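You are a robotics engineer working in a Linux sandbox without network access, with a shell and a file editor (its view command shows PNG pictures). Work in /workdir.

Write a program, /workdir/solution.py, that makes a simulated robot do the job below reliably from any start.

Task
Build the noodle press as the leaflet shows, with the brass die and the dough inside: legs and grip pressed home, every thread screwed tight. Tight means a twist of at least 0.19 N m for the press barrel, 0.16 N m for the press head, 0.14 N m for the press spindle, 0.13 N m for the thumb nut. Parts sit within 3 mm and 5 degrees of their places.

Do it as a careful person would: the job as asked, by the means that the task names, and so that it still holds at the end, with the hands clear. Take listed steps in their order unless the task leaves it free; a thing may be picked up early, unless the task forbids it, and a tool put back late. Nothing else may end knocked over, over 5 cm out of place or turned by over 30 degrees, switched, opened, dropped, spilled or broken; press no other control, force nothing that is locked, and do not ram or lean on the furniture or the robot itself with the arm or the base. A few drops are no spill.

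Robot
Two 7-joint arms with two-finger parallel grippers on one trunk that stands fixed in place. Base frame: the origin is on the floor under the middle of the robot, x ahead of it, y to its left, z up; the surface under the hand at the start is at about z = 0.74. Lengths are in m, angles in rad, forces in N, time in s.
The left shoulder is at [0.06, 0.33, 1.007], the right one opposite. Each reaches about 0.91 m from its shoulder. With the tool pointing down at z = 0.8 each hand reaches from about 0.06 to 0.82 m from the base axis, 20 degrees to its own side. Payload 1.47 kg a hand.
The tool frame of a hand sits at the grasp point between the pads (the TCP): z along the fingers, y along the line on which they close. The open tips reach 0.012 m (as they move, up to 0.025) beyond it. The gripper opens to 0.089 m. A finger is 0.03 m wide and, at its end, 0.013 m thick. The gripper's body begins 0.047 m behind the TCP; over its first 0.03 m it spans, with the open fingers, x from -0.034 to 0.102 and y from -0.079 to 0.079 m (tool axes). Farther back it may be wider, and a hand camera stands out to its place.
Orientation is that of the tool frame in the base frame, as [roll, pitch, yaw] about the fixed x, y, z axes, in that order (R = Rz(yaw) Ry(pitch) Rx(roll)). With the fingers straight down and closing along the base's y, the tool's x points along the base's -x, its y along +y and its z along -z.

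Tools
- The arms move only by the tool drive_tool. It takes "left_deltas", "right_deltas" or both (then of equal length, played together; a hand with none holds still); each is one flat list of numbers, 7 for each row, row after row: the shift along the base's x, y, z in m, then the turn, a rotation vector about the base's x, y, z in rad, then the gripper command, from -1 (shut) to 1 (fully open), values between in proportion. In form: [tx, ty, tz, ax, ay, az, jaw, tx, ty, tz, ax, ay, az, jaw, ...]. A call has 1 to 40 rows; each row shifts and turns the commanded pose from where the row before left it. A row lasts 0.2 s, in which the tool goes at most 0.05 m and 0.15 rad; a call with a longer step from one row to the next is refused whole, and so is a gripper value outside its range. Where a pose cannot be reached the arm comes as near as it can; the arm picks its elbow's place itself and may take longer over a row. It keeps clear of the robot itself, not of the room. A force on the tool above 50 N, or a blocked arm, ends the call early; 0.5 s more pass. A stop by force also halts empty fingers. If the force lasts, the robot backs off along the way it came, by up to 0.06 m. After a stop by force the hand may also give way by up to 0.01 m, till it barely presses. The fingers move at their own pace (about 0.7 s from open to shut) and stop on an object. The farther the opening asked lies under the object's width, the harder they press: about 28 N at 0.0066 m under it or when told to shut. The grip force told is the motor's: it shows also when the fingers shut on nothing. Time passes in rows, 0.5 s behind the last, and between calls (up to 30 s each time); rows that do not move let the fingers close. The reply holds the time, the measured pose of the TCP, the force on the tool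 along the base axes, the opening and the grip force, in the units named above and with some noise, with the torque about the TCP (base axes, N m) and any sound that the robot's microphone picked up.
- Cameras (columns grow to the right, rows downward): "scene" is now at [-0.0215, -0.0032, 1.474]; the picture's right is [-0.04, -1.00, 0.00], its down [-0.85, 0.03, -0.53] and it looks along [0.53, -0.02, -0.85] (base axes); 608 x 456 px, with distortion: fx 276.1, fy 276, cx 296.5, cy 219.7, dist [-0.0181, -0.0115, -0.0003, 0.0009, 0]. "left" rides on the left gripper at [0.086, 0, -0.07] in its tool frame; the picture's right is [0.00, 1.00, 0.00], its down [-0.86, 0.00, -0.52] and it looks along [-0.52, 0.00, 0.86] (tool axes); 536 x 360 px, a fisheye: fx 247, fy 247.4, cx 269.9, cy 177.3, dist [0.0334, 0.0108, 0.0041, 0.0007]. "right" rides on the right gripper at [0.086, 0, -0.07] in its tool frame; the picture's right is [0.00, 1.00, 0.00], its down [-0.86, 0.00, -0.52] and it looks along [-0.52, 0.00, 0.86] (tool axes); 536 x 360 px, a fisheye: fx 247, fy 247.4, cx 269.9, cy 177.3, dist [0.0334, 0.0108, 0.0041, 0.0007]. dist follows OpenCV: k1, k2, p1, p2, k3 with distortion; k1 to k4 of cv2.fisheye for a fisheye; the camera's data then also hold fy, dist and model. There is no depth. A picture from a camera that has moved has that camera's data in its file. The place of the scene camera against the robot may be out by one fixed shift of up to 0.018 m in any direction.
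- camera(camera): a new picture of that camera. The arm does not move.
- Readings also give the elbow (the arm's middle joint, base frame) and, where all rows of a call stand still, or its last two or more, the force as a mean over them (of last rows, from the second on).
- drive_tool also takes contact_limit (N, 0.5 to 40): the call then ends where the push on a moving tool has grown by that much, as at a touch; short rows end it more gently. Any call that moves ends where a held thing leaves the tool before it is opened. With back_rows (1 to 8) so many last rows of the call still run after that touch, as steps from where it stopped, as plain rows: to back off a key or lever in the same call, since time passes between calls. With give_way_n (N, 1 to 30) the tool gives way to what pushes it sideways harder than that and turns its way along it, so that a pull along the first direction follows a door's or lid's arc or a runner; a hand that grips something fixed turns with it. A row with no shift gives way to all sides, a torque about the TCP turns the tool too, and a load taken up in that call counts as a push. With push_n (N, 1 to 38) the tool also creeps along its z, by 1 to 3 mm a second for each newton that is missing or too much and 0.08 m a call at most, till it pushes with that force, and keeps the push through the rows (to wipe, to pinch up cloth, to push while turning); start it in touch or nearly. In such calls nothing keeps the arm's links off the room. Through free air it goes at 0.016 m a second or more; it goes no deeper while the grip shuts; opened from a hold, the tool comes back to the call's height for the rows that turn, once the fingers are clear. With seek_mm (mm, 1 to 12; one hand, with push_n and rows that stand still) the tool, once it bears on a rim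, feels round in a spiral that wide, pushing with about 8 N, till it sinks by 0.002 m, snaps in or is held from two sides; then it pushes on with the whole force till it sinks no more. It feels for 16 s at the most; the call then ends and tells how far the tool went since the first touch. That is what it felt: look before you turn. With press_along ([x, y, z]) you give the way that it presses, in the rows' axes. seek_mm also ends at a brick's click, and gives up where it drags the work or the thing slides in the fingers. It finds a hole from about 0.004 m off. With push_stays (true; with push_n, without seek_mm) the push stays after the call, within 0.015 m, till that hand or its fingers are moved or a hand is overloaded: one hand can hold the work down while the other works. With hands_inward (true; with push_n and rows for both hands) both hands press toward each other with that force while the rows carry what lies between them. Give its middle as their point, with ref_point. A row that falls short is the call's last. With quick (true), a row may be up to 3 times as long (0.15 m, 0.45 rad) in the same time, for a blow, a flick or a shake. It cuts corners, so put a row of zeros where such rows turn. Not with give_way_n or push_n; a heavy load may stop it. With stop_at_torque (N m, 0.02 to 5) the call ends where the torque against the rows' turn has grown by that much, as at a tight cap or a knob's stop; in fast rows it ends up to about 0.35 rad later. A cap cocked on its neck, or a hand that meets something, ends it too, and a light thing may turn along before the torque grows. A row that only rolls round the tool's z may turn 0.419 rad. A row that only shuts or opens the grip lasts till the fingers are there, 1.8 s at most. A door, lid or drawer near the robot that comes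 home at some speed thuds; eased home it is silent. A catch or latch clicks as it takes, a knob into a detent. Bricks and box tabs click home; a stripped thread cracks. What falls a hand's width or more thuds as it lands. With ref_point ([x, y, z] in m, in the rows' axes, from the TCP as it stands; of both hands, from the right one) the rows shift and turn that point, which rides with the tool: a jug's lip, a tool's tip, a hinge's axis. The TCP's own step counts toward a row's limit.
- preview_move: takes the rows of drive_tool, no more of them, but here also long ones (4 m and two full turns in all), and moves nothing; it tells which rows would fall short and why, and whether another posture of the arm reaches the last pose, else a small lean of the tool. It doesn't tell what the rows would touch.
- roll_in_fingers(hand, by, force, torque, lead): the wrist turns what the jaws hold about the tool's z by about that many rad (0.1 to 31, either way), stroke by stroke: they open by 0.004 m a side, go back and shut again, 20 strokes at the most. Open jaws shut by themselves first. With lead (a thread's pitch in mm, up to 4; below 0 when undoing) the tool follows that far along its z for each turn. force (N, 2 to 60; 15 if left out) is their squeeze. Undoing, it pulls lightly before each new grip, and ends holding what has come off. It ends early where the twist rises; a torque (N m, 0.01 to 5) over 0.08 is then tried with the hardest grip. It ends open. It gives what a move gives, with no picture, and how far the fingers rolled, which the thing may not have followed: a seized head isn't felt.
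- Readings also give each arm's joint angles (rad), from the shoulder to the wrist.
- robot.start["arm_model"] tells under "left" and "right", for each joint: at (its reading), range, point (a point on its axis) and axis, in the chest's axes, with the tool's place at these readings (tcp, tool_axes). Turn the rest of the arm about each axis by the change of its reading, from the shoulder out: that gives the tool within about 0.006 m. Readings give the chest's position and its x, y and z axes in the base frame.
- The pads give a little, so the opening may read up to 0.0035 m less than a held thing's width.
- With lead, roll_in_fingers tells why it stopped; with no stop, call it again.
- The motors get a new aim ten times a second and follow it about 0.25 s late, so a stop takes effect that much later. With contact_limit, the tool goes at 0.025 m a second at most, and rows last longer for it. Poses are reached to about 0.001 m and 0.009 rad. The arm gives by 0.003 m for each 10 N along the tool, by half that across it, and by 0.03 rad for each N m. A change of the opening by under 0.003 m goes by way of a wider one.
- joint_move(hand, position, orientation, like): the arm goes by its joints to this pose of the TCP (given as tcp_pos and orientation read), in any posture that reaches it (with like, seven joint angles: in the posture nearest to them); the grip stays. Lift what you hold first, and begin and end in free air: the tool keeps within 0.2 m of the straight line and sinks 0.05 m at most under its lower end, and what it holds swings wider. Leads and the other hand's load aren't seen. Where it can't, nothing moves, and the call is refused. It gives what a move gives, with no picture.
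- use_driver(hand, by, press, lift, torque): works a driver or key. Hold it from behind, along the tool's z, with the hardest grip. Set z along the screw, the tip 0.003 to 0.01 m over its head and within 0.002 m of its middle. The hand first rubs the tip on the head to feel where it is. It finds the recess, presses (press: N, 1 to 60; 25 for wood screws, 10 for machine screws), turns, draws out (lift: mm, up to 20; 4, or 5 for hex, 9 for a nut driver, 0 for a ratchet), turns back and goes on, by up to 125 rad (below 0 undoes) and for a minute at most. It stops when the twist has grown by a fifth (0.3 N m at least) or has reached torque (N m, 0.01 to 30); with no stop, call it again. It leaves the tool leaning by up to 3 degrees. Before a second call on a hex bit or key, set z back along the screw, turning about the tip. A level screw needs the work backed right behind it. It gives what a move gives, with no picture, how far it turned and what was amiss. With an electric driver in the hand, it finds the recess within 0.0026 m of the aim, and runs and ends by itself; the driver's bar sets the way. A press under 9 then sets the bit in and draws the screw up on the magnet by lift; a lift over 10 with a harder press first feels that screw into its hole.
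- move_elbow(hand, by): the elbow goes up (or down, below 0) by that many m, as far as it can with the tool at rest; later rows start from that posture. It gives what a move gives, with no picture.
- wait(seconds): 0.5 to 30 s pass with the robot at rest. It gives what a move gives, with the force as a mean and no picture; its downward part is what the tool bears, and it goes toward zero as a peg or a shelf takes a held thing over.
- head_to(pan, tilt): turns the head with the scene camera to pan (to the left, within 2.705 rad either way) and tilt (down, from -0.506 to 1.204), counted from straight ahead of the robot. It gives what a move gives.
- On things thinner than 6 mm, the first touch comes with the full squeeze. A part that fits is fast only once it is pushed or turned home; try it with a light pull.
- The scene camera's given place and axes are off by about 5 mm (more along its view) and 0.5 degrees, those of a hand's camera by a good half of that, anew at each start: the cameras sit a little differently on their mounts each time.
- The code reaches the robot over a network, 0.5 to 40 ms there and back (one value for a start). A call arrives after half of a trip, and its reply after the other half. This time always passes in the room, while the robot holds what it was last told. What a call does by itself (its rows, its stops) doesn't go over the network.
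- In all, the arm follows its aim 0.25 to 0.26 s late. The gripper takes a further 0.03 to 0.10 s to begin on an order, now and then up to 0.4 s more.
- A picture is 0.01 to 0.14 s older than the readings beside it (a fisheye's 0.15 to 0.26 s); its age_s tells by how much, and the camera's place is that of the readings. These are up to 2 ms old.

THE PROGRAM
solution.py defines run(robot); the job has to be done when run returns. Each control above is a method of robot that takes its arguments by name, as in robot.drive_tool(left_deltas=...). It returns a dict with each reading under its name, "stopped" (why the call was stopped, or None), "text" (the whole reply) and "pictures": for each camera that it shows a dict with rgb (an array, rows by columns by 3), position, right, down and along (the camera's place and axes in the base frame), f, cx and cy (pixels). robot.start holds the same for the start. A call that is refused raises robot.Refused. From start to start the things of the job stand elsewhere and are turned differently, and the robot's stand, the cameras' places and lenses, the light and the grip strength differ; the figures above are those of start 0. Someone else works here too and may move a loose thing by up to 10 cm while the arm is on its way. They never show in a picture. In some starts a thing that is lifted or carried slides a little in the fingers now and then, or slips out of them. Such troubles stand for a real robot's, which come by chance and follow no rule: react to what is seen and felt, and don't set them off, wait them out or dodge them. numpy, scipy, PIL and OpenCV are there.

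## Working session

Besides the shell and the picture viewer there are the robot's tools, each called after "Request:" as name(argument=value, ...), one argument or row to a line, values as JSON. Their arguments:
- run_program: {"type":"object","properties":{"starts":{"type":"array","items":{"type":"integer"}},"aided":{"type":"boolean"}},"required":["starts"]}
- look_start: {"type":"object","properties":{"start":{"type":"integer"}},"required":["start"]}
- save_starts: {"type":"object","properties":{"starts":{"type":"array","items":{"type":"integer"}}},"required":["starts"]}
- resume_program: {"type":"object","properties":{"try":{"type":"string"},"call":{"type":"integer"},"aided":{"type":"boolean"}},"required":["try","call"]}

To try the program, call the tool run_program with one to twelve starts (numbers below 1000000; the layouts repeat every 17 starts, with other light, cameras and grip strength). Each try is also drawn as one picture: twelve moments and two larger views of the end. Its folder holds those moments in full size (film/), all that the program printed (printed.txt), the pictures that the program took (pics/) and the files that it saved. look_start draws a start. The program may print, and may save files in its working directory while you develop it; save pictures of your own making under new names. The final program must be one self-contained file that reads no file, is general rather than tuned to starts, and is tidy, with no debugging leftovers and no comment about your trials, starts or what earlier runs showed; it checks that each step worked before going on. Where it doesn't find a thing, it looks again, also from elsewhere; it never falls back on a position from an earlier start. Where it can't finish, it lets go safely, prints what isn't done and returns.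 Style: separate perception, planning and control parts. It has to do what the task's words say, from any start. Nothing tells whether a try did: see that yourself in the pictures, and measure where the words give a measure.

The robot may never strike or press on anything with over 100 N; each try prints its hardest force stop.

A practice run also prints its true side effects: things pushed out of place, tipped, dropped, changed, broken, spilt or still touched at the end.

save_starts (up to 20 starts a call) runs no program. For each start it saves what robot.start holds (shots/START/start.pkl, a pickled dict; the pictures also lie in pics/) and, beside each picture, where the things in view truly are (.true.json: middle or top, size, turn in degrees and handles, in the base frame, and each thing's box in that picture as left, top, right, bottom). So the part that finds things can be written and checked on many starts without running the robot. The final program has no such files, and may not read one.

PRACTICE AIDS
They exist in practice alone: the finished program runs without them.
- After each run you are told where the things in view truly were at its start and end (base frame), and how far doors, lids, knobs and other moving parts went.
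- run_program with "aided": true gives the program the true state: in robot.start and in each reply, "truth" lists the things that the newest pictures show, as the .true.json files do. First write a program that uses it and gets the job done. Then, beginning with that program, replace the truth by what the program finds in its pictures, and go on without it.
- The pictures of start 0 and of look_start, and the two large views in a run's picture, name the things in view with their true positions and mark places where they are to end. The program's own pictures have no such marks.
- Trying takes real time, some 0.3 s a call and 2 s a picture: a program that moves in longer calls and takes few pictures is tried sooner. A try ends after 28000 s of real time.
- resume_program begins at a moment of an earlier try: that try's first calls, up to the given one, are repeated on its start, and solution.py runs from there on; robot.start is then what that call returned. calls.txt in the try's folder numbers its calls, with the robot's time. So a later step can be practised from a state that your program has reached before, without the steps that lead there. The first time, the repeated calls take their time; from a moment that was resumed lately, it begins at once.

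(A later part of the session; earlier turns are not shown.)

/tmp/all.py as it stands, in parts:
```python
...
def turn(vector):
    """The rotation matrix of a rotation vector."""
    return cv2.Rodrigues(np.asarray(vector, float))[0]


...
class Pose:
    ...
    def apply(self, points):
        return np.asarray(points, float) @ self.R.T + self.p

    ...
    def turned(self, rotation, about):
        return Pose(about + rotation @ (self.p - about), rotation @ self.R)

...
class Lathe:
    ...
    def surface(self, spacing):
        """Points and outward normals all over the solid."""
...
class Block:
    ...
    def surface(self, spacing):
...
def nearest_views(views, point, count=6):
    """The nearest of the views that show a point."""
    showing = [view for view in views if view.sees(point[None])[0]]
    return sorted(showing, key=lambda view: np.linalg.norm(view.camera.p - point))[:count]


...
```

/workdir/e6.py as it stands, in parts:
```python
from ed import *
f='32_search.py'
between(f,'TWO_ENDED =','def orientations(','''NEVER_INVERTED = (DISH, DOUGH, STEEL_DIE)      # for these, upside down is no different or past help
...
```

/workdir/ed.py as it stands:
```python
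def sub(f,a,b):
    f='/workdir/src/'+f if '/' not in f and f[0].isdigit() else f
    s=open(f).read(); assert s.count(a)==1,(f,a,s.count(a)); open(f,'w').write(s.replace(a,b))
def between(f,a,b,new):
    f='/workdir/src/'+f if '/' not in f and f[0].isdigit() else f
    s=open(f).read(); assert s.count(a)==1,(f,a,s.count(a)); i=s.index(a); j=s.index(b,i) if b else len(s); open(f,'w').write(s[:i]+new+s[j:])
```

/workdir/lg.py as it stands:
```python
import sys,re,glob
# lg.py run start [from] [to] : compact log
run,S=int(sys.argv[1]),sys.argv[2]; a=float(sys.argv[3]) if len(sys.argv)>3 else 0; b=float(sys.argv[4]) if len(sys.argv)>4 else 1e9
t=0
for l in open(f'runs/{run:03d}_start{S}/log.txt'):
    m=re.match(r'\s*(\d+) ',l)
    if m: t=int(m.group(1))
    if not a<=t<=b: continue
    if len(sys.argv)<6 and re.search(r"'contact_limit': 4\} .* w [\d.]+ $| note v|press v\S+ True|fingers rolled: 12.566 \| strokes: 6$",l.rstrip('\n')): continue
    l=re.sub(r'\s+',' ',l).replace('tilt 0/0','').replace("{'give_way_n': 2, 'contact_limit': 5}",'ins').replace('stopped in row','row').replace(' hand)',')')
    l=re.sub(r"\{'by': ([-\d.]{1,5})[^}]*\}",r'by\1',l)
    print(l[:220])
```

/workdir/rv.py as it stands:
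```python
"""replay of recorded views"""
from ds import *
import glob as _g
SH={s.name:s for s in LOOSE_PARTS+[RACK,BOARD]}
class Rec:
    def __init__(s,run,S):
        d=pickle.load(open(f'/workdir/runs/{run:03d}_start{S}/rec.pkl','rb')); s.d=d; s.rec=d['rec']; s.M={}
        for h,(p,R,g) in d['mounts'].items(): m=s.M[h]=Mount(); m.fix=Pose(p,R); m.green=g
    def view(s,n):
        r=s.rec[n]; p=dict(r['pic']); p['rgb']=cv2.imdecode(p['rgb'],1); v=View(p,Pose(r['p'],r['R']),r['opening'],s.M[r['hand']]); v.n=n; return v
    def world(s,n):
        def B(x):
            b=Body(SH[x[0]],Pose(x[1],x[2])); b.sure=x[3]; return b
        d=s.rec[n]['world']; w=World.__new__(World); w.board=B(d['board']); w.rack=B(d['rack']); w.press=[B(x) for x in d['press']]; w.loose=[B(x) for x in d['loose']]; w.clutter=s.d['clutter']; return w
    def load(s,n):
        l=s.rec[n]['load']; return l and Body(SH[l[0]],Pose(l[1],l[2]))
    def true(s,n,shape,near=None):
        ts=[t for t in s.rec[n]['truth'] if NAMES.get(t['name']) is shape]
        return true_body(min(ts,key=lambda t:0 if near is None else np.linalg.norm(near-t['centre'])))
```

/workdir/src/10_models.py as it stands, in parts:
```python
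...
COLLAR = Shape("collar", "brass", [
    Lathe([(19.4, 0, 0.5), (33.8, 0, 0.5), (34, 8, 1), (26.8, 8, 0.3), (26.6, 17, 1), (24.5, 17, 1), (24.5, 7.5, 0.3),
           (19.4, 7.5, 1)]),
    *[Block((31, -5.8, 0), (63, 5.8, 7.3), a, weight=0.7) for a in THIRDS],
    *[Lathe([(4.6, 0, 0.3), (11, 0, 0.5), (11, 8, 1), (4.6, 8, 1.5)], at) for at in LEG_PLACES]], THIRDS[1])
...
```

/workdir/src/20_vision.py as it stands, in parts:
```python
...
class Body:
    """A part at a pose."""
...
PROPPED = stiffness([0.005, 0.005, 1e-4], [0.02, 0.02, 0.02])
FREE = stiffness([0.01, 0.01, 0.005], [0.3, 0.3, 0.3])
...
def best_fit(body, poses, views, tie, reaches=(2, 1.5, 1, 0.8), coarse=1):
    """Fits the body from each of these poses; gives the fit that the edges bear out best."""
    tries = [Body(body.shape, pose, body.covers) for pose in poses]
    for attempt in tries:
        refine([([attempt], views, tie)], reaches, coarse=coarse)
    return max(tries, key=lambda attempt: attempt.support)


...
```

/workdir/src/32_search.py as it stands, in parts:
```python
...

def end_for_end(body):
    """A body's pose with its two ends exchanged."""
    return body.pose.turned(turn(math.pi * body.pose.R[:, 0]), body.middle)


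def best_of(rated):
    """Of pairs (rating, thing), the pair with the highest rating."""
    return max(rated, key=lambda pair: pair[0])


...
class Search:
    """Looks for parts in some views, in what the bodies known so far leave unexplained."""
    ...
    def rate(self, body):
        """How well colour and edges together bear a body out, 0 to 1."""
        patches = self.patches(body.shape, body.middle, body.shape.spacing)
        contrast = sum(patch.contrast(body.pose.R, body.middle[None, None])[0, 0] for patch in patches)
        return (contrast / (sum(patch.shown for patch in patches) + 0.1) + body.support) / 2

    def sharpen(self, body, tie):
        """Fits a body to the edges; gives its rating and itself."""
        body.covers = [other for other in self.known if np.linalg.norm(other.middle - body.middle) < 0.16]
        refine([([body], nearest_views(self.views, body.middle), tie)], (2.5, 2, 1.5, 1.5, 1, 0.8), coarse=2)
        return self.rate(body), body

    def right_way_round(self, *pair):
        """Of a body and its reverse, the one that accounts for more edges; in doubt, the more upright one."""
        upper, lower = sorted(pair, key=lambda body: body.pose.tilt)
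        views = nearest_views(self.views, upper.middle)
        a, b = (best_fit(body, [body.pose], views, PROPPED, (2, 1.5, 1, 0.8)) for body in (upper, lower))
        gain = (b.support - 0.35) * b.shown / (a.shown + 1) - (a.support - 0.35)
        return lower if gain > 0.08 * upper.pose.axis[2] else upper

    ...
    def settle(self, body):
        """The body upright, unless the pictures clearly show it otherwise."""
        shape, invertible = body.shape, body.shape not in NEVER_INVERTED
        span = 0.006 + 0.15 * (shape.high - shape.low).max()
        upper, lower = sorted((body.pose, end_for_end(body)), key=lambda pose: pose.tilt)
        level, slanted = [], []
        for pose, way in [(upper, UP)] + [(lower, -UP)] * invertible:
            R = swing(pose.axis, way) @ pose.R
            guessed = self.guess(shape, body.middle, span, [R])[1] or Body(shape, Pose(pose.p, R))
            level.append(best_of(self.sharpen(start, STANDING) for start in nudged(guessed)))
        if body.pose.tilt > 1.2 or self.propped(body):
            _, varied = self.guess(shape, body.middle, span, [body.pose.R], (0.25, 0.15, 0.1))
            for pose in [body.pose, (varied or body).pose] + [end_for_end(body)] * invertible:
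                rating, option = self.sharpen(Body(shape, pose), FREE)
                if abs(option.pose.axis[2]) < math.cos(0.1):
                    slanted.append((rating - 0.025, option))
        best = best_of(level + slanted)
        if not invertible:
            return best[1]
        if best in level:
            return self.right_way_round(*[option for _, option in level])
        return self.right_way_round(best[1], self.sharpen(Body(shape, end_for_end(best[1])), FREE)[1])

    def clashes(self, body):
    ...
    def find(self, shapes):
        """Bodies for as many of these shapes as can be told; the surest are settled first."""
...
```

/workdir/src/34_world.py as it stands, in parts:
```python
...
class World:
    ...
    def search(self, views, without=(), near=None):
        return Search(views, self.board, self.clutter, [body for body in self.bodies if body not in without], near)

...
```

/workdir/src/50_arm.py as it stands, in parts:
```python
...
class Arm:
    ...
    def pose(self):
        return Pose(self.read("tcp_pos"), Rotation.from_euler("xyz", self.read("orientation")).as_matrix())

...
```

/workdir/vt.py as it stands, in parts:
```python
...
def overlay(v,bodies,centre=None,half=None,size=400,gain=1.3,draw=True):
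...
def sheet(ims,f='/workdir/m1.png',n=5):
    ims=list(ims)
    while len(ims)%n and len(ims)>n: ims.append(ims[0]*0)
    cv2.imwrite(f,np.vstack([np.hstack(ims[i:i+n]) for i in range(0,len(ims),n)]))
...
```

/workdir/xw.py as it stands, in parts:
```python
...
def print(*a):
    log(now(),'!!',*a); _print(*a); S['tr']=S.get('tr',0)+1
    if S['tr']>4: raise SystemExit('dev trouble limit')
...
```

```bash
cd /workdir && export OMP_NUM_THREADS=1 OPENBLAS_NUM_THREADS=1 && cat src/20_vision.py | sed -n 120,295p; cat src/34_world.py
```

```text
        chances = {}
        for colour, own in likelihoods.items():
            rivals = sum(value for name, value in likelihoods.items() if name not in lookalikes(colour))
            chances[colour] = np.round(255 * own / (own + rivals + 1e-3)).astype(np.uint8)
        return chances

    def chance(self, colour):
        """For each pixel, the chance that it shows this material rather than one that looks different."""
        return self.chances[colour].astype(np.float32) / 255

    @staticmethod
    def sample(image, pixels, border=cv2.BORDER_REPLICATE):
        pixels = pixels.astype(np.float32)
        return cv2.remap(image, pixels[..., 0], pixels[..., 1], cv2.INTER_LINEAR, borderMode=border)


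class Body:
    """A part at a pose."""

    def __init__(self, shape, pose, covers=()):
        self.shape, self.pose = shape, pose
        self.covers = list(covers)      # other bodies that may hide some of it
        self.support = 0.0              # how well the pictures' edges bear the pose out, 0 to 1
        self.shown = 0.0                # how much of its outline they showed
        self.sure = False               # whether the way it lies is beyond doubt
        self.threaded = False           # whether its thread has been turned in

    @property
    def middle(self):
        return self.pose.apply(self.shape.middle)

    @property
    def top(self):
        return self.pose.apply([0, 0, self.shape.height])

    def points(self):
        return self.pose.apply(self.shape.surface())

    def visible(self, view, local):
        """Which of these points of the part the view shows."""
        points = self.pose.apply(local)
        seen = view.sees(points)
        eye = view.camera.p
        for body in [self] + self.covers:
            if seen.any():
                seen[seen] = ~body.shape.hides(body.pose.local(points[seen]), body.pose.local(eye))
        return seen

    def outline(self, view, coarse=1):
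        """The points, tangents and weights of the edges that the view shows, in the part's frame."""
        points, tangents, weights, flanks = self.shape.samples(coarse)
        eye = self.pose.local(view.camera.p)
        x, y, radius, height, slope = flanks.T
        cos = (radius + slope * (eye[2] - height)) / (np.hypot(eye[0] - x, eye[1] - y) + 1e-9)
        grazed = np.abs(cos) < 0.98
        x, y, radius, height, slope, cos = (column[grazed] for column in (x, y, radius, height, slope, cos))
        for side in (-1, 1):
            angle = np.arctan2(eye[1] - y, eye[0] - x) + side * np.arccos(cos)
            out = np.c_[np.cos(angle), np.sin(angle)]
            points = np.vstack([points, np.c_[x + radius * out[:, 0], y + radius * out[:, 1], height]])
            tangents = np.vstack([tangents, unit(np.c_[slope[:, None] * out, np.ones(len(x))])])
            weights = np.r_[weights, np.ones(len(x))]
        seen = self.visible(view, points)
        return points[seen], tangents[seen], weights[seen]


EDGE_LEVEL = 0.16       # a step in tone per pixel that counts as half an edge


def edge_strength(step):
    return step ** 2 / (step ** 2 + EDGE_LEVEL ** 2)


class Match:
    """The picture's edges next to a body's outline."""

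    def __init__(self, view, body, outline, reach):
        local, tangents, weights = outline
        self.points = body.pose.apply(local)
        pixels = view.project(self.points)
        step = 1e-4
        slopes = (view.project(self.points[:, None] + step * np.eye(3)) - pixels[:, None]) / step
        along = np.einsum("nk,nkp->np", tangents @ body.pose.R.T, slopes)
        length = np.linalg.norm(along, axis=1) * body.shape.spacing
        along = unit(along)
        normals = np.c_[-along[:, 1], along[:, 0]]
        self.slopes = np.einsum("nkp,np->nk", slopes, normals)     # pixels across the edge for a shift in space
        self.weights = weights * np.minimum(length, 3.0) / 3.0

        offsets = np.arange(-2.5 * reach - 1.5, 2.5 * reach + 1.6, 0.5)
        across = pixels[:, None] + offsets[:, None] * normals[:, None]
        tone = sum(view.sample(view.tone, across + side * along[:, None]) for side in (-1, 0, 1)) / 3
        steps = np.linalg.norm(tone[:, 3:] - tone[:, :-3], axis=2) / 1.5
        before, here, after = steps[:, :-2], steps[:, 1:-1], steps[:, 2:]
        peaks = (here >= before) & (here > after)
        where = offsets[1:-4] + 0.75 + 0.25 * (before - after) / np.minimum(before - 2 * here + after, -1e-6) * peaks
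        strength = peaks * edge_strength(here)
        odds = strength * (0.5 + np.sqrt(here)) * np.exp(-0.5 * (where / reach) ** 2)
        total = odds.sum(1)
        self.offsets = (odds * where).sum(1) / (total + 1e-9)
        self.trust = total / (total + 0.35)
        self.agreement = (strength * np.exp(-0.5 * (where / 0.8) ** 2)).max(1)


def stiffness(shift, spin, axes=np.eye(3)):
    """The weight matrix that ties a pose to its guess, from the spreads expected along and about these axes."""
    basis = np.kron(np.eye(2), axes)
    return basis @ np.diag(1 / np.r_[shift, spin] ** 2) @ basis.T


STANDING = stiffness([0.02, 0.02, 1e-5], [1e-4, 1e-4, 0.3])
TURNING = stiffness([0.0004, 0.0004, 0.0005], [1e-4, 1e-4, 0.5])
PROPPED = stiffness([0.005, 0.005, 1e-4], [0.02, 0.02, 0.02])
FREE = stiffness([0.01, 0.01, 0.005], [0.3, 0.3, 0.3])
MOUNT_TIE = stiffness([0.004] * 3, [0.006] * 3)


def refine(jobs, reaches=(4, 3, 2, 1.5, 1, 1, 0.8), mounts=(), coarse=1):
    """Fits poses, and camera mounts if given, to the pictures' edges, which are sought so many pixels far.

    A job is (bodies, views, tie): the bodies move as one, and the tie holds the first near the pose it came with.
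    """
    guesses = [(bodies[0].middle, bodies[0].pose.R) for bodies, _, _ in jobs]
    size = 6 * (len(jobs) + len(mounts))
    outlines = {}
    for round_, reach in enumerate(reaches):
        matrix, pull = np.zeros((size, size)), np.zeros(size)
        for i, ((bodies, views, tie), (guessed, R)) in enumerate(zip(jobs, guesses)):
            own, middle = np.arange(6 * i, 6 * i + 6), bodies[0].middle
            matrix[np.ix_(own, own)] += tie
            pull[own] += tie @ np.r_[guessed - middle, rotvec(R @ bodies[0].pose.R.T)]
            for body in bodies:
                agreed = body.shown = 0.0
                for view in views:
                    if round_ % 3 == 0:
                        outlines[body, view] = body.outline(view, coarse)
                    if len(outlines[body, view][0]) < 4:
                        continue
                    match = Match(view, body, outlines[body, view], reach)
                    agreed += match.weights @ match.agreement
                    body.shown += match.weights.sum()
                    rows, columns = np.c_[match.slopes, np.cross(match.points - middle, match.slopes)], own
                    if view.mount in mounts:
                        camera, j = view.camera, len(jobs) + mounts.index(view.mount)
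                        rows = np.c_[rows, -match.slopes @ camera.R,
                                     -np.cross(match.points - camera.p, match.slopes) @ camera.R]
                        columns = np.r_[own, np.arange(6 * j, 6 * j + 6)]
                    weights = match.weights * match.trust / max(0.6, reach / 2) ** 2
                    matrix[np.ix_(columns, columns)] += rows.T @ (rows * weights[:, None])
                    pull[columns] += rows.T @ (weights * match.offsets)
                body.support = agreed / (body.shown + 3.0)
        for j, mount in enumerate(mounts, len(jobs)):
            matrix[6 * j:6 * j + 6, 6 * j:6 * j + 6] += MOUNT_TIE
            pull[6 * j:6 * j + 6] -= MOUNT_TIE @ np.r_[mount.fix.p, rotvec(mount.fix.R)]
        steps = np.linalg.solve(matrix, pull).reshape(-1, 6)
        for (bodies, _, _), step in zip(jobs, steps):
            middle, axis = bodies[0].middle, bodies[0].pose.axis
            if not bodies[0].shape.period:
                step[3:] -= axis * (step[3:] @ axis)
            for body in bodies:
                body.pose = body.pose.turned(turn(step[3:]), middle).shifted(step[:3])
        for mount, step in zip(mounts, steps[len(jobs):]):
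            mount.fix = mount.fix @ Pose(step[:3], turn(step[3:]))


def best_fit(body, poses, views, tie, reaches=(2, 1.5, 1, 0.8), coarse=1):
    """Fits the body from each of these poses; gives the fit that the edges bear out best."""
    tries = [Body(body.shape, pose, body.covers) for pose in poses]
    for attempt in tries:
        refine([([attempt], views, tie)], reaches, coarse=coarse)
    return max(tries, key=lambda attempt: attempt.support)


def spun(pose, period, count):
    """So many poses, turned about the part's axis by even shares of a period."""
    return [pose @ Pose(R=yaw_turn(period * i / count)) for i in range(count)]

IN_PLACE = stiffness([0.00015, 0.00015, 0.004], [0.02, 0.02, 0.1])
ON_PARENT = stiffness([0.0007, 0.0007, 1e-5], [1e-4, 1e-4, 0.05])
AS_GRASPED = stiffness([0.001] * 3, [0.01] * 3)
LOOSELY_FITTED = (DISH, DIE, DOUGH, PISTON, CRANK, GRIP)      # these do not tell where the press stands
CRANK_DROOP = 0.17      # until the nut is on, the crank hangs askew on its square


class Trouble(Exception):
    """Something did not go as planned."""


class World:
    """What is known of the table and the things on it."""

    def __init__(self, views):
        """Reads a survey of the table."""
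        for mount in {view.mount for view in views}:
            mount.balance([view for view in views if view.mount is mount])
        self.board = find_board(views)
        self.rack = self.board and find_rack(views, self.board)
        if not self.rack:
            raise Trouble("the board with its rack is not to be seen")
        self.clutter = find_clutter(views, self.board)
        self.press, self.loose = [self.find_base(views)], []
        self.calibrate(views, (3, 3, 2, 1.5, 1, 1))
        self.loose = self.search(views).find(self.missing())

    @property
    def bodies(self):
        return [self.rack] + self.press + self.loose

    def fitted(self, shape):
        return next(body for body in self.press if body.shape is shape)

    def loose_parts(self, shape):
        return [body for body in self.loose if body.shape is shape]

    def missing(self):
        shapes = list(LOOSE_PARTS)
        for body in self.press + self.loose:
            shapes.remove(body.shape)
        return shapes

    def on_board(self, points, margin=0.0):
        return (np.abs(self.board.pose.local(points)[..., :2]) < BOARD.high[:2] - margin).all(-1)

    def find_base(self, views):
        base = find_base(views, self.board)
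        if not base:
            raise Trouble("the base is not to be seen")
        return base

    def search(self, views, without=(), near=None):
        return Search(views, self.board, self.clutter, [body for body in self.bodies if body not in without], near)

    def cover(self, bodies, extra=()):
        """Tells these bodies what may hide them."""
        for body in bodies:
            body.covers = [other for other in self.bodies + list(extra)
                           if other is not body and np.linalg.norm(other.middle - body.middle) < 0.25]

    def calibrate(self, views, reaches=(2.5, 2, 1.5, 1, 1, 0.8, 0.8)):
        """Fits the cameras' mounts together with the places of the things that stand upright."""
        mounts = list(dict.fromkeys(view.mount for view in views))
        standing = [body for body in self.bodies if body.pose.tilt < 0.02]
        self.cover(standing)
        refine([([body], views, STANDING) for body in [self.board] + standing], reaches, mounts)

    def confirm(self, body, views):
        """Whether a loose part still lies about where it was; its pose is measured anew."""
        search, standing = self.search(views, [body]), abs(body.pose.axis[2]) > math.cos(0.02)
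        starts = nudged(body) + [standing and search.guess(body.shape, body.middle, 0.01, [body.pose.R])[1]]
        rating, seen = max((search.sharpen(start, STANDING if standing else PROPPED) for start in starts if start),
                           key=lambda pair: pair[0] + pair[1].support)
        there = rating > 0.33 and seen.support > 0.42 and np.linalg.norm(seen.middle - body.middle) < 0.012
        if there:
            body.pose, body.support = seen.pose, seen.support
        return there

    def revise(self, views):
        """After a new survey: finds the press, and the loose parts that are no longer where they were."""
        if not self.locate_press(views):
            self.find_press(views)
        self.loose = [body for body in self.loose if body.sure and self.confirm(body, views)]
        self.loose += self.search(views).find(self.missing())

    def find_near(self, shape, views, place):
        """Looks for a part in close views of a place, and for those of its neighbours that have gone from theirs."""
        gone = [body for body in self.loose
                if np.linalg.norm(body.middle - place) < 0.1 and not (body.sure and self.confirm(body, views))]
        found = self.search(views, gone, place).find([shape] + [body.shape for body in gone])
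        shapes = [body.shape for body in found]
        for body in gone:
            body.sure = False
            if body.shape in shapes:
                shapes.remove(body.shape)
                self.loose.remove(body)
        for body in found:
            body.sure = np.linalg.norm(body.middle - place) < 0.1
        self.loose += found
        return shape in shapes

    def locate_press(self, views, held=()):
        """Measures where the press stands; false, with nothing changed, if it is not about where it was."""
        frame = [body for body in self.press if body.shape not in LOOSELY_FITTED]
        copies = [Body(body.shape, body.pose) for body in frame]
        self.cover(frame, held)
        for copy, body in zip(copies, frame):
            copy.covers = body.covers
        refine([(copies, views, STANDING)], (2.5, 2, 1.5, 1, 1, 0.8))
        frame[0].support = sum(copy.support * copy.shown for copy in copies) / sum(copy.shown + 1 for copy in copies)
        there = frame[0].support > 0.4 and np.linalg.norm(copies[0].pose.p - frame[0].pose.p) < 0.005
        if there:
            self.move_press(copies[0].pose)
        return there

    def move_press(self, pose):
        old = self.press[0].pose
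        change = Pose([*pose.p[:2], old.p[2]], yaw_turn(pose.yaw)) @ Pose(old.p, yaw_turn(old.yaw)).inverse()
        for body in self.press:
            body.pose = change @ body.pose

    def find_press(self, views):
        """Looks for the base anew; of its three like turns, takes the one at which the parts on it show."""
        old, found = self.press[0].pose, self.find_base(views).pose
        yaw = old.yaw + wrap(found.yaw - old.yaw, BASE.period)
        options = []
        for third in THIRDS:
            self.move_press(Pose(found.p, yaw_turn(yaw + third)))
            self.locate_press(views)
            self.cover(self.press)
            refine([(self.press, views, STANDING)], (0.8,))
            options.append((sum(body.support for body in self.press) + 0.2 * (third == 0), self.press[0].pose))
        self.move_press(max(options, key=lambda option: option[0])[1])

    def seat_of(self, step, views=(), held=()):
        """The pose at which a step's part is to end, measured on its parent in these views."""
        parent = Body(step.parent, self.fitted(step.parent).pose)
        if views:
            self.cover([self.fitted(step.parent)], held)
            parent.covers = self.fitted(step.parent).covers
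            refine([([parent], views, ON_PARENT)], (1.5, 1, 0.8))
        return parent.pose @ step.seat

    def measure_turn(self, body, views, offsets):
        """Measures how a part of the press is turned about its axis, starting from these offsets."""
        self.cover([body])
        seen = best_fit(body, [body.pose @ Pose(R=yaw_turn(offset)) for offset in offsets], views, TURNING)
        body.pose = Pose(body.pose.p, yaw_turn(seen.pose.yaw))

    def measure_dish(self, views):
        """The dish as the views show it, in its ring or knocked out of it."""
        dish = self.fitted(DISH)
        self.cover([dish])
        seated = best_fit(dish, [dish.pose], views, PROPPED)
        if seated.support > 0.6:
            return seated
        shifts = level_grid((-0.04, -0.04), (0.041, 0.041), 0.01, 0.003).reshape(-1, 3)
        knocked = best_fit(dish, map(dish.pose.shifted, shifts), views, FREE, (4, 3, 2, 1.5, 1, 0.8))
        return knocked if knocked.support > seated.support + 0.1 else seated

    def measure_fitted(self, body, step, views):
        """The part as the views show it at or over its seat."""
        self.cover([body])
        start = body.pose @ Pose(R=turn([0, CRANK_DROOP * (body.shape is CRANK), 0]))
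        heights = np.arange(0, min(step.entry, 0.02) + 0.003, 0.005)
        tries = [Body(body.shape, start.raised(height), body.covers) for height in heights]
        for attempt in tries:
            refine([([attempt], views, FREE if body.shape is DISH else IN_PLACE)], (3, 2, 1.5, 1, 1, 0.8))
        tries[0].support += 0.04
        return max(tries, key=lambda attempt: attempt.support)


def measure_grip(body, grip, view, keen):
    """How a part sits in the fingers, whose pads leave it free only in their plane.

    One view tells this less well than the grasp did, so only a clear slide counts; with keen, half as much does.
    """
    tool, play = view.tool, 0.06 if body.shape is DISH else 0.01
    tie = stiffness([0.001, 0.0005, 0.002], [play, 0.04, play], tool.R)

    def slid(across, along, angle):
        return tool @ grip.turned(turn([0, angle, 0]), np.array([0, 0, 0.015])).shifted([across, 0, along])

    seen = best_fit(body, [tool @ grip], [view], AS_GRASPED, (1.5, 1, 0.8))
    for slides in [(0, 0, 0)], itertools.product((-0.004, 0, 0.004), (0, 0.005, 0.01), (-0.2, 0, 0.2)):
        other = best_fit(body, itertools.starmap(slid, slides), [view], tie, (4, 3, 2, 1.5, 1, 0.8))
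        seen = other if other.support > seen.support + 0.08 else seen
        if seen.support > 0.55:
            break
    measured = tool.inverse() @ seen.pose
    changes = np.r_[(measured.p - grip.p) / [0.0036, 0.0025, 0.003], rotvec(measured.R @ grip.R.T) / 0.125]
    return measured if np.abs(changes).max() > (0.5 if keen else 1) and seen.support > 0.35 else grip
```

```bash
cd /workdir && export OMP_NUM_THREADS=1 OPENBLAS_NUM_THREADS=1 && grep -n "COLLAR" -A8 src/10_models.py | sed -n 1,40p; cat > g25.py <<'E'
from rv import *
old=Search.right_way_round
def rwr(self,*pair):
    upper, lower = sorted(pair, key=lambda body: body.pose.tilt)
    views = nearest_views(self.views, upper.middle)
    a, b = (best_fit(body, [body.pose], views, PROPPED, (2, 1.5, 1, 0.8)) for body in (upper, lower))
    gain = (b.support - 0.35) * b.shown / (a.shown + 1) - (a.support - 0.35)
    print('  rwr',[(round(math.degrees(x.pose.tilt)),np.round(x.middle,3),round(x.support,2),round(x.shown),round(self.rate(x),2)) for x in (a,b)],'gain %.2f'%gain)
    return old(self,*pair)
Search.right_way_round=rwr
os=Search.settle
def settle(self,b):
    print('  settle in',round(math.degrees(b.pose.tilt)),np.round(b.middle,3),round(self.rate(b),2)); return os(self,b)
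Search.settle=settle
for S,g in ((70,34),(73,34),(67,56)):
    R=Rec(30,S); w=R.world(g); vs=[R.view(n) for n in range(g,g+3)]; place=np.mean([v.tool.p for v in vs],0); place[2]=0.77
    t=R.true(g+2,COLLAR,place); print(S,t.t)
    f=w.search(vs,near=place).find([COLLAR])
    if S==70: sheet([overlay(v,f) for v in vs],3)
E
sed -n 1,40p ds.py; python3 g25.py
```

```text
204:COLLAR = Shape("collar", "brass", [
205-    Lathe([(19.4, 0, 0.5), (33.8, 0, 0.5), (34, 8, 1), (26.8, 8, 0.3), (26.6, 17, 1), (24.5, 17, 1), (24.5, 7.5, 0.3),
206-           (19.4, 7.5, 1)]),
207-    *[Block((31, -5.8, 0), (63, 5.8, 7.3), a, weight=0.7) for a in THIRDS],
208-    *[Lathe([(4.6, 0, 0.3), (11, 0, 0.5), (11, 8, 1), (4.6, 8, 1.5)], at) for at in LEG_PLACES]], THIRDS[1])
209-DIE = Shape("brass die", "brass", [Lathe(CUP)])
210-STEEL_DIE = Shape("steel die", "steel", [Lathe(CUP)], mirror=True)
211-BARREL = Shape("barrel", "brass", [Lathe([
212-    (28, 0, 1), (30.8, 0, 1), (31, 12, 1), (27.2, 15.3, 0.5), (26.3, 65), (26.7, 66), (26.7, 74.9, 1), (24.6, 75, 1),
--
234:LOOSE_PARTS = [BASE, DISH, COLLAR, LEG, LEG, LEG, BARREL, HEAD, PISTON, DIE, CRANK, DOUGH, STEEL_DIE, SPINDLE, NUT, GRIP]
235-
236-
237-class Step:
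238-    """A step of the leaflet: a part goes to its seat on a parent. Places and heights are in mm.
239-
240-    entry: the height over the seat at which the two first overlap.
241-    rest: the height over the seat at which the part is let go, or at which its thread begins.
242-    joint: "laid", "let in" (it sinks the rest of the way by itself), "pressed" or "screwed".
--
254:    Step(COLLAR, BASE, (0, 0, 86.5), 15),
255:    Step(DIE, COLLAR, (0, 0, 7.5), 10),
256:    Step(BARREL, COLLAR, (0, 0, 8), 18, "screwed", rest=6, pitch=3, twist=0.19),
257-    Step(DOUGH, BARREL, (0, 0, 3.5), 72, "let in", rest=46),
258-    Step(PISTON, BARREL, (0, 0, 43.5), 32, "let in", rest=15),
259-    Step(HEAD, BARREL, (0, 0, 65), 10, "screwed", rest=5, pitch=3, twist=0.16),
260-    Step(SPINDLE, HEAD, (0, 0, 7), 28.5, "screwed", rest=12, pitch=1.75, twist=0.14),
261-    Step(CRANK, SPINDLE, (0, 0, 71.5), 21.5),
262-    Step(NUT, SPINDLE, (0, 0, 82.5), 10.5, "screwed", rest=6.5, pitch=1, twist=0.13),
263-    Step(GRIP, CRANK, (CRANK_ARM, 0, 11), 18, "pressed"),
264-]
from vt import *
NAMES={'press base':BASE,'noodle dish':DISH,'three-armed collar':COLLAR,'brass die':DIE,'rice dough':DOUGH,'piston':PISTON,'crank':CRANK,'press leg':LEG,'press barrel':BARREL,'press head':HEAD,'press spindle':SPINDLE,'thumb nut':NUT,'wooden grip':GRIP,'steel die':STEEL_DIE}
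SEEDS=[102,103,104,105,107,108,111,113,115,116]
def load(S,phase='first',run='015'):
    rec=[r for r in pickle.load(open(f'/workdir/runs/{run}_start{S}/rec.pkl','rb')) if r['phase']==phase]
    M={h:Mount() for h in HANDS}; V=[]; T=[]
    for r in rec:
        r['pic']['rgb']=cv2.imdecode(r['pic']['rgb'],1)
        for t in r['truth']:
            if not any(u['name']==t['name'] and np.linalg.norm(np.array(u['centre'])-t['centre'])<0.02 for u in T): T.append(t)
        if r['hand']!='scene': V.append(View(r['pic'],Pose(r['p'],r['R']),r['opening'],M[r['hand']]))
    return V,T,(rec[-1]['pic'] if rec else None)
def true_body(t):
    sh=NAMES[t['name']]; yaw=math.radians(t['yaw']); c=np.array(t['centre'])
    if sh in (BASE,COLLAR): yaw+=math.pi/2
    R=yaw_turn(yaw); mid=(sh.low+sh.high)/2
    b=Body(sh,Pose(c-R@mid,R)); b.t=t; return b
def true_fixed(T):
    out=[]
    for n,sh in (('green board',BOARD),('wooden block',RACK)):
        t=[t for t in T if t['name']==n][0]; out.append(Body(sh,Pose(np.array(t['centre'])-[0,0,sh.height/2],yaw_turn(math.radians(t['yaw']+90)))))
    return out
70 {'name': 'three-armed collar', 'centre': [0.458, 0.18, 0.769], 'size': [0.147, 0.13, 0.017], 'yaw': -66.0, 'tilt': 14, 'foot_top_z': [0.738, 0.801]}
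  settle in 167 [0.441 0.171 0.763] 0.75
  rwr [(14, array([0.441, 0.171, 0.764]), np.float64(0.47), 1072, np.float64(0.45)), (166, array([0.441, 0.171, 0.763]), np.float64(0.7), 733, np.float64(0.76))] gain 0.12Traceback (most recent call last):
  File "/workdir/g25.py", line 19, in <module>
    if S==70: sheet([overlay(v,f) for v in vs],3)
              ~~~~~^^^^^^^^^^^^^^^^^^^^^^^^^^^^^^
  File "/workdir/vt.py", line 26, in sheet
    cv2.imwrite(f,np.vstack([np.hstack(ims[i:i+n]) for i in range(0,len(ims),n)]))
    ~~~~~~~~~~~^^^^^^^^^^^^^^^^^^^^^^^^^^^^^^^^^^^^^^^^^^^^^^^^^^^^^^^^^^^^^^^^^^^
cv2.error: OpenCV(4.12.0) :-1: error: (-5:Bad argument) in function 'imwrite'
> Overload resolution failed:
>  - Expected 'filename' to be a str or path-like object
>  - Expected 'filename' to be a str or path-like object
```

```bash
cd /workdir && export OMP_NUM_THREADS=1 OPENBLAS_NUM_THREADS=1 && sed -n 1,30p vt.py; sed -i "s/sheet(\[overlay(v,f) for v in vs\],3)/cv2.imwrite('m1.png',cv2.resize(np.hstack([v.rgb[40:330,100:440,::-1] if hasattr(v,'rgb') else cv2.imdecode(R.rec[v.n]['pic']['rgb'],1)[40:330,100:440,::-1] for v in vs]),None,fx=1.7,fy=1.7))/" g25.py; python3 g25.py;  python3 lg.py 30 70 | grep -n -i -B2 -A12 collar | head -60
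```

```text
"""dev tools on top of the sources"""
import glob,json,pickle,re,sys,time
exec(''.join(open(f).read() for f in sorted(glob.glob('/workdir/src/[0-3]*.py'))))
np.set_printoptions(precision=4,suppress=True,linewidth=160)
DOWN=np.array([[-1.,0,0],[0,1,0],[0,0,-1]])
CAMPOSE=Pose([0.086,0,-0.07],np.array([[0,1,0],[-0.8558,0,-0.5173],[-0.5173,0,0.8558]]).T)
def loadview(f,mount,opening=0.089):
    f=f[:-4] if f.endswith('.png') else f
    p=json.load(open(f+'.json')); p['rgb']=cv2.imread(f+'.png')[:,:,::-1].copy()
    v=View(p,Pose(),opening,mount); v.tool=v.given@CAMPOSE.inverse(); v.name=f; return v
def overlay(v,bodies,centre=None,half=None,size=400,gain=1.3,draw=True):
    b=bodies[0]; c=v.project(b.middle if centre is None else np.array(centre))
    if half is None:
        pp=v.project(b.points()); half=max(12,np.abs(pp-c).max()*1.15)
    s=size/(2*half)
    M=np.array([[-s,0,size/2+s*c[0]],[0,-s,size/2+s*c[1]]])
    im=cv2.warpAffine(np.clip(v.rgb[:,:,::-1]*gain,0,255).astype(np.uint8),M,(size,size),flags=cv2.INTER_CUBIC)
    for b in bodies if draw else ():
        pts=b.outline(v)[0]
        for q in v.project(b.pose.apply(pts))@M[:,:2].T+M[:,2]:
            cv2.circle(im,(int(q[0]*16),int(q[1]*16)),12,(255,0,255),-1,cv2.LINE_AA,4)
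    return im
def sheet(ims,f='/workdir/m1.png',n=5):
    ims=list(ims)
    while len(ims)%n and len(ims)>n: ims.append(ims[0]*0)
    cv2.imwrite(f,np.vstack([np.hstack(ims[i:i+n]) for i in range(0,len(ims),n)]))
def tune(pairs,reach=1.2):
    """per circle: suggested radius and height changes from the residuals of (body,view) pairs"""
    acc={}
    sh=pairs[0][0].shape
70 {'name': 'three-armed collar', 'centre': [0.458, 0.18, 0.769], 'size': [0.147, 0.13, 0.017], 'yaw': -66.0, 'tilt': 14, 'foot_top_z': [0.738, 0.801]}
  settle in 167 [0.441 0.171 0.763] 0.75
  rwr [(14, array([0.441, 0.171, 0.764]), np.float64(0.47), 1072, np.float64(0.45)), (166, array([0.441, 0.171, 0.763]), np.float64(0.7), 733, np.float64(0.76))] gain 0.12
73 {'name': 'three-armed collar', 'centre': [0.541, 0.157, 0.758], 'size': [0.147, 0.13, 0.017], 'yaw': 37.0, 'tilt': 180, 'foot_top_z': [0.75, 0.767]}
  settle in 172 [0.53  0.171 0.762] 0.58
  rwr [(2, array([0.533, 0.172, 0.759]), np.float64(0.31), 508, np.float64(0.44)), (180, array([0.531, 0.171, 0.759]), np.float64(0.63), 333, np.float64(0.7))] gain 0.22
67 {'name': 'three-armed collar', 'centre': [0.487, 0.263, 0.758], 'size': [0.147, 0.13, 0.017], 'yaw': 160.0, 'tilt': 180, 'foot_top_z': [0.75, 0.767]}
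  settle in 180 [0.481 0.246 0.759] 0.72
  rwr [(0, array([0.485, 0.251, 0.759]), np.float64(0.23), 1570, np.float64(0.32)), (180, array([0.481, 0.246, 0.759]), np.float64(0.55), 996, np.float64(0.73))] gain 0.25
4- thumb nut s0.67 [ 0.264 -0.077 0.753] err[-1.1 -0.3 1.1] tilt 84/90 
5- 103 cal [ 2.7 0.5 -4.5] [-0.7 1.2 -7.4] err[-0. 0.4 -0.1]  dyaw -0.3 
6:faults ['collar', 'dough', 'spindle', 'thumb nut'] -1 
7- 103 #42 == leg left final c-1.2 lean0 depth0 aside0 [0.572 0.501 0.81 ] -> [0.488 0.136 0.762] real 299 
8- 114 confirm v18 leg True s0.83 err[ 0.2 -0.3 -0.2]  
9- 121 closed w17.6 grip [ 0.8 0. -0. ] 
10- 128 held v19 s0.77 [0.1 0.2 0.2] [ 0. -0.1 0. ] nom err[-0.6 0.5 -0.6]  
11- 132 #54 drive l ins p [0.4876, 0.1367, 0.8123] F [0.7, 0.1, -2.3] w 0.0176 heard: snap | row 12 (left): touch 
12- 135 fitted v20 leg s0.86 shown 88 dz-1.6 tilt0 err[-0.6 -0.2 -1.8]  
13- 135 #57 == leg left final c-1.2 lean0 depth0 aside0 [0.573 0.431 0.81 ] -> [0.364 0.136 0.762] real 364 
14- 140 confirm v21 leg True s0.82 err[-0.1 0. -0.2]  
15- 147 closed w17.4 grip [ 1.3 0. -0.8] 
16- 154 held v22 s0.73 [-0.1 0.4 -0.1] [0. 0.4 0. ] nom err[ 0.5 -0.5 -0.2]  
17- 158 #69 drive l ins p [0.3622, 0.1371, 0.8116] F [0.4, 1.3, -3.1] w 0.0174 heard: snap | row 12 (left): touch 
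18- 161 fitted v23 leg s0.90 shown 87 dz-0.6 tilt0 err[-0.1 -0.7 -0.7]  
--
29- 207 #99 drive l ins p [0.3787, 0.0733, 0.7937] F [-0.2, 1.0, 1.3] w 0.0042 row 7 (left): touch 
30- 209 fitted v29 dish s0.87 shown 113 dz0.9 tilt0 err[ 0. -0.2 0.3]  
31: 209 #102 == collar left final c-0.7 lean0 depth0 aside0 [0.424 0.306 0.758] -> [0.426 0.1 0.837] real 518 
32: 216 confirm v30 collar True s0.82 err[ 0.1 -0. 0.5]  dyaw 0.3 
33- 220 closed w54.6 grip [0.6 0. 0.6] 
34: 226 !! INJECTED drop collar 9 15 [0.424 0.101 0.907] 
35: 226 !! Fitting the collar: the collar slipped out of the fingers. 
36: 237 fitted v31,32,33 collar s0.31 shown 1476 dz-0.3 tilt1 err[-15.7 -72.9 75.7] tilt 1/14 dyaw 6.2 
37: 257 FIND v34,35,36 ['collar'] -> 1 
38: collar s0.77 [0.441 0.173 0.772] err[-0.8 -1.3 3.3] tilt 14/14 dyaw -1.0 
39: 257 #130 == collar left final c-0.3 lean0 depth0 aside0 [0.441 0.173 0.772] -> [0.426 0.1 0.837] real 617 
40: 265 confirm v37 collar True s0.81 err[-0.8 -1.2 3.4] tilt 14/14 dyaw -1.0 
41- 269 closed w54.3 grip [ 0.3 0. -0.7] 
42- 277 held v38 s0.75 [ 0.4 0.4 -0.1] [ 0.5 0.1 -1. ] nom err[ 0.1 -0. 0.8] tilt 0/1 dyaw -1.1 
43- 281 #142 drive l ins p [0.4255, 0.1003, 0.8684] F [-0.6, 0.0, -3.4] w 0.0543 row 12 (left): touch 
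44: 283 fitted v39 collar s0.84 shown 516 dz-0.0 tilt0 err[-0.3 -0.5 -0. ]  dyaw 0.2 
45- 283 #145 == brass die right final c0.9 lean0 depth0 aside0 [ 0.382 -0.137 0.759] -> [0.426 0.1 0.844] real 689 
46- 295 confirm v40 brass die True s0.64 err[ 0.6 -0.4 -0. ]  
47- 299 closed w47.0 grip [ 0.6 0. -1.3] 
48- 301 #154 drive r {} p [0.3806, -0.1361, 0.8129] F [-0.5, 0.7, -0.9] w 0.0 row 3 (right): the held thing left the tool 
49- 301 !! Fitting the brass die: the brass die slipped out of the fingers. 
50- 313 FIND v41,42,43 ['brass die'] -> 1 
51- brass die s0.58 [ 0.382 -0.137 0.759] sure err[ 0.9 -0.1 -0. ]  
52- 313 #162 == brass die right final c0.9 lean0 depth0 aside0 [ 0.382 -0.137 0.759] -> [0.426 0.1 0.844] real 752 
53- 320 confirm v44 brass die True s0.62 err[ 1.1 -0.1 -0. ]  
54- 324 closed w46.8 grip [-0.5 0. 1.4] 
55- 329 held v45 s0.57 [0.3 0.3 0.5] [-0.1 3.5 0. ] nom err[0.1 0.3 0.5] tilt 0/1 
56- 334 #173 drive r ins p [0.4265, 0.0992, 0.8799] F [-0.2, -0.8, 0.0] w 0.0468 row 10 (right): touch 
```

View /workdir/m1.png

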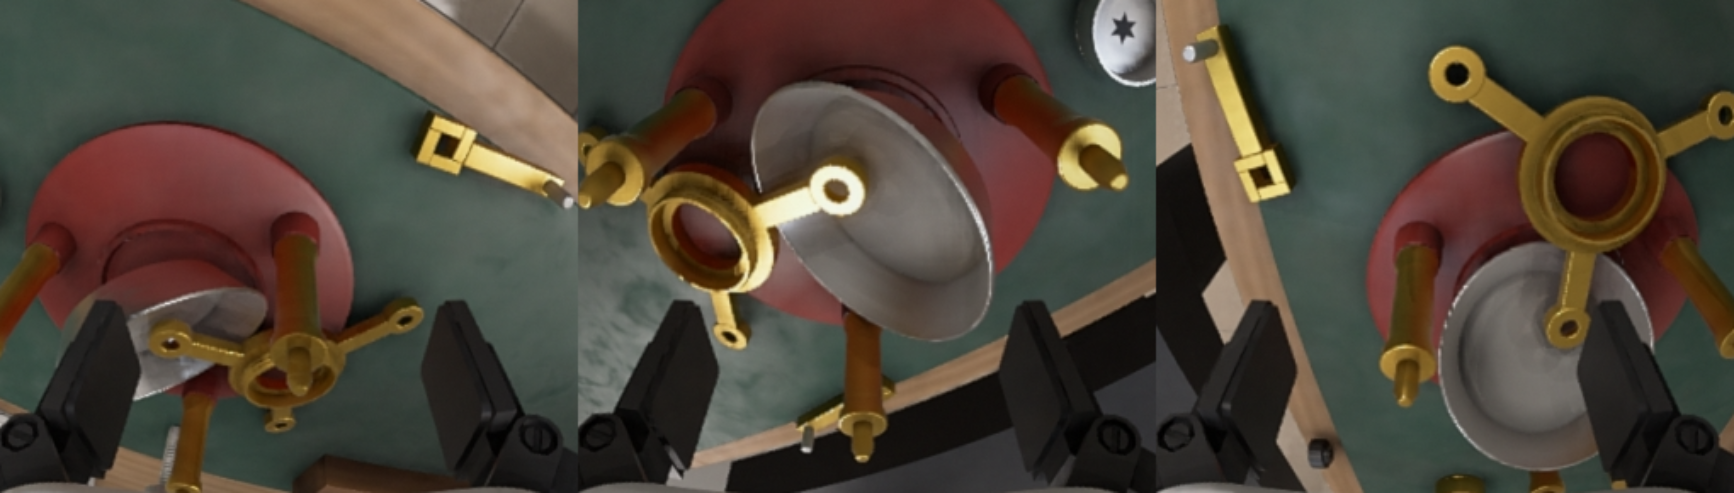

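```bash
cd /workdir && export OMP_NUM_THREADS=1 OPENBLAS_NUM_THREADS=1 && python3 - <<'E'
from ed import *
sub('32_search.py','''def end_for_end(body):
    """A body's pose with its two ends exchanged."""
    return body.pose.turned(turn(math.pi * body.pose.R[:, 0]), body.middle)
''','''def end_for_end(body):
    """A body's poses with its two ends exchanged: one that keeps its middle in place, and one that keeps its bulk."""
    pivots = body.middle, body.pose.apply([0, 0, np.median(body.shape.surface()[:, 2])])
    return [body.pose.turned(turn(math.pi * body.pose.R[:, 0]), pivot) for pivot in pivots]
''')
sub('32_search.py','''sorted((body.pose, end_for_end(body)), key''','''sorted((body.pose, end_for_end(body)[0]), key''')
sub('32_search.py','''+ [end_for_end(body)] * invertible:''','''+ end_for_end(body) * invertible:''')
sub('32_search.py','''        return self.right_way_round(best[1], self.sharpen(Body(shape, end_for_end(best[1])), FREE)[1])
''','''        reverse = best_of(self.sharpen(Body(shape, pose), FREE) for pose in end_for_end(best[1]))
        return self.right_way_round(best[1], reverse[1])
''')
E
python3 g25.py | grep -v "^[0-9]"; (time timeout 560 python3 g24.py 25) 2>&1 | grep -v "^\.*$" | tail -30
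```

```text
  settle in 167 [0.441 0.171 0.763] 0.75
  rwr [(14, array([0.441, 0.173, 0.772]), np.float64(0.79), 1193, np.float64(0.84)), (166, array([0.441, 0.171, 0.763]), np.float64(0.69), 734, np.float64(0.76))] gain -0.23
  settle in 172 [0.53  0.171 0.762] 0.58
  rwr [(2, array([0.533, 0.172, 0.759]), np.float64(0.31), 508, np.float64(0.44)), (180, array([0.531, 0.171, 0.759]), np.float64(0.63), 333, np.float64(0.7))] gain 0.22
  settle in 180 [0.481 0.246 0.759] 0.72
  rwr [(0, array([0.485, 0.251, 0.759]), np.float64(0.23), 1570, np.float64(0.32)), (180, array([0.481, 0.246, 0.759]), np.float64(0.55), 996, np.float64(0.73))] gain 0.25
. | 76 v60 head s0.68 e0.7 tilt 127/125 2s
73 v34 collar s0.62 e30.7 tilt 180/180 11s
67 v22 leg s0.68 e27.7 tilt 90/90 5s. | 67 v56 collar s0.51 e0.7 tilt 180/180 14s
66 v31 dish s0.49 e3.4 tilt 0/5 8s | 66 v47 dish s0.09 e217.8 tilt 41/16 5s... | 66 v100 spindle s0.46 e4.5 tilt 93/82 3s | 66 v111 crank NONE true tilt 90 [0.211, -0.252, 0.009]
. | 123 v28 thumb nut s0.52 e1.0 tilt 180/180 1s..
. | 120 v28 thumb nut s0.49 e0.3 tilt 180/180 1s.
65 v19 leg s0.64 e143.6 tilt 88/0 5s......
60 v22 leg s0.70 e63.2 tilt 95/19 5s....
57 v19 leg s0.51 e91.9 tilt 0/0 4s | 57 v22 leg s0.60 e25.3 tilt 0/0 2s......
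..... | 54 v103 thumb nut s0.64 e1.3 tilt 180/180 1s.
real	4m11.095s
user	7m49.713s
sys	0m15.351s
```

```bash
cd /workdir && export OMP_NUM_THREADS=1 OPENBLAS_NUM_THREADS=1 && python3 lg.py 30 66 | grep -n -E "v3[0-9]|v4[0-9]|v5[0-5]|!!|dish" | cut -c1-200 | head -50; sed -n 1,200p src/10_models.py | grep -n "def \|class "
```

```text
6:faults ['dish', 'head', 'spindle', 'crank'] 8 
25: 180 #87 == dish left final c0.7 lean0 depth0 aside0 [0.362 0.441 0.763] -> [0.379 0.071 0.76 ] real 434 
26: 188 confirm v27 dish True s0.66 err[-1. 0.6 -0.2]  
28: 200 !! INJECTED drop dish 20 29 [0.328 0.072 0.899] 
29: 200 !! Fitting the dish: the dish slipped out of the fingers. 
30: 216 fitted v28,29,30 dish s0.35 shown 430 dz1.4 tilt4 err[-27.6 -69.5 -0.3] tilt 4/5 
31: 236 FIND v31,32,33 ['dish'] -> 1 
32: dish s0.46 [0.407 0.141 0.771] sure err[ 0.2 0.9 -3.2] tilt 0/5 
33: 236 #121 == dish left final c0.7 lean0 depth0 aside0 [0.407 0.141 0.771] -> [0.38 0.07 0.76] real 529 
34: 248 confirm v34 dish True s0.43 err[-5.4 -7.4 -3.2] tilt 0/5 
35: 254 !! Fitting the dish: the fingers did not close on the dish as they should. 
36: 311 FIND v35..46 ['dish', 'barrel', 'brass die'] -> 3 
38: dish s0.72 [0.407 0.157 0.772] err[ 0.1 -0.1 -1. ] tilt 15/16 
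40: 348 FIND v47,48,49 ['dish'] -> 1 
41: dish s0.79 [0.407 0.157 0.773] err[-0.1 -0.2 -0.3] tilt 15/16 
42: 348 #172 == dish left final c0.7 lean0 depth-4 aside0 [0.407 0.157 0.773] -> [0.379 0.07 0.76 ] real 757 
43: 363 confirm v50 dish True s0.68 err[-0.3 -0.8 -0.2] tilt 15/16 
45: 372 held v51 s0.71 [-0.8 -1.9 0.6] [ 2.8 -0.4 -0.2] nom err[-0.3 -0.9 1.9] tilt 0/3 SLID err[-0.5 0.2 0.5] tilt 3/3 
47: 377 fitted v52 dish s0.89 shown 121 dz0.7 tilt1 err[-1.5 0.1 0.1] tilt 1/0 
49: 383 confirm v53 collar True s0.75 err[-0.3 0.2 0.5]  dyaw 0.1 
51: 392 held v54 s0.73 [-0.1 -0.3 -0.4] [-0.1 0.1 -0.6] nom err[-0.2 -0.2 -0.3] tilt 0/1 dyaw -0.0 
53: 398 fitted v55 collar s0.76 shown 517 dz0.0 tilt0 err[-0.5 0.1 0.1]  dyaw -0.3 
83: 601 !! FAKE press shift 
93: 678 !! INJECTED drop head 8 21 [ 0.496 -0.072 1.004] 
94: 678 !! Fitting the head: the head slipped out of the fingers. 
101: 706 !! Fitting the head: the head slipped out of the fingers. 
116: 881 !! INJECTED drop spindle 11 22 [0.376 0.21 1.055] 
117: 881 !! Fitting the spindle: the spindle slipped out of the fingers. 
137:1140 !! INJECTED drop crank 5 39 [ 0.227 -0.127 1.049] 
138:1140 !! Fitting the crank: the crank slipped out of the fingers. 
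160:1283 !! Stopped: the crank is not to be seen. Not in place: crank, thumb nut, grip. 
5:class Lathe:
13:    def __init__(self, outline, at=(0.0, 0.0)):
21:    def section(self):
30:    def contains(self, points, margin):
38:    def edges(self, spacing):
48:    def flanks(self, spacing):
56:    def surface(self, spacing):
73:class Block:
76:    def __init__(self, low, high, yaw=0.0, hole=False, weight=1.0):
82:    def contains(self, points, margin):
86:    def edges(self, spacing):
96:    def flanks(self, spacing):
99:    def surface(self, spacing):
111:class Shape:
114:    def __init__(self, name, colour, solids, period=0.0, mirror=False):
127:    def voxels(self):
142:    def inside(self, points):
146:    def samples(self, coarse=1):
157:    def surface(self):
166:    def coloured(self):
170:    def hides(self, points, eye, skip=1.0 * MM):
```

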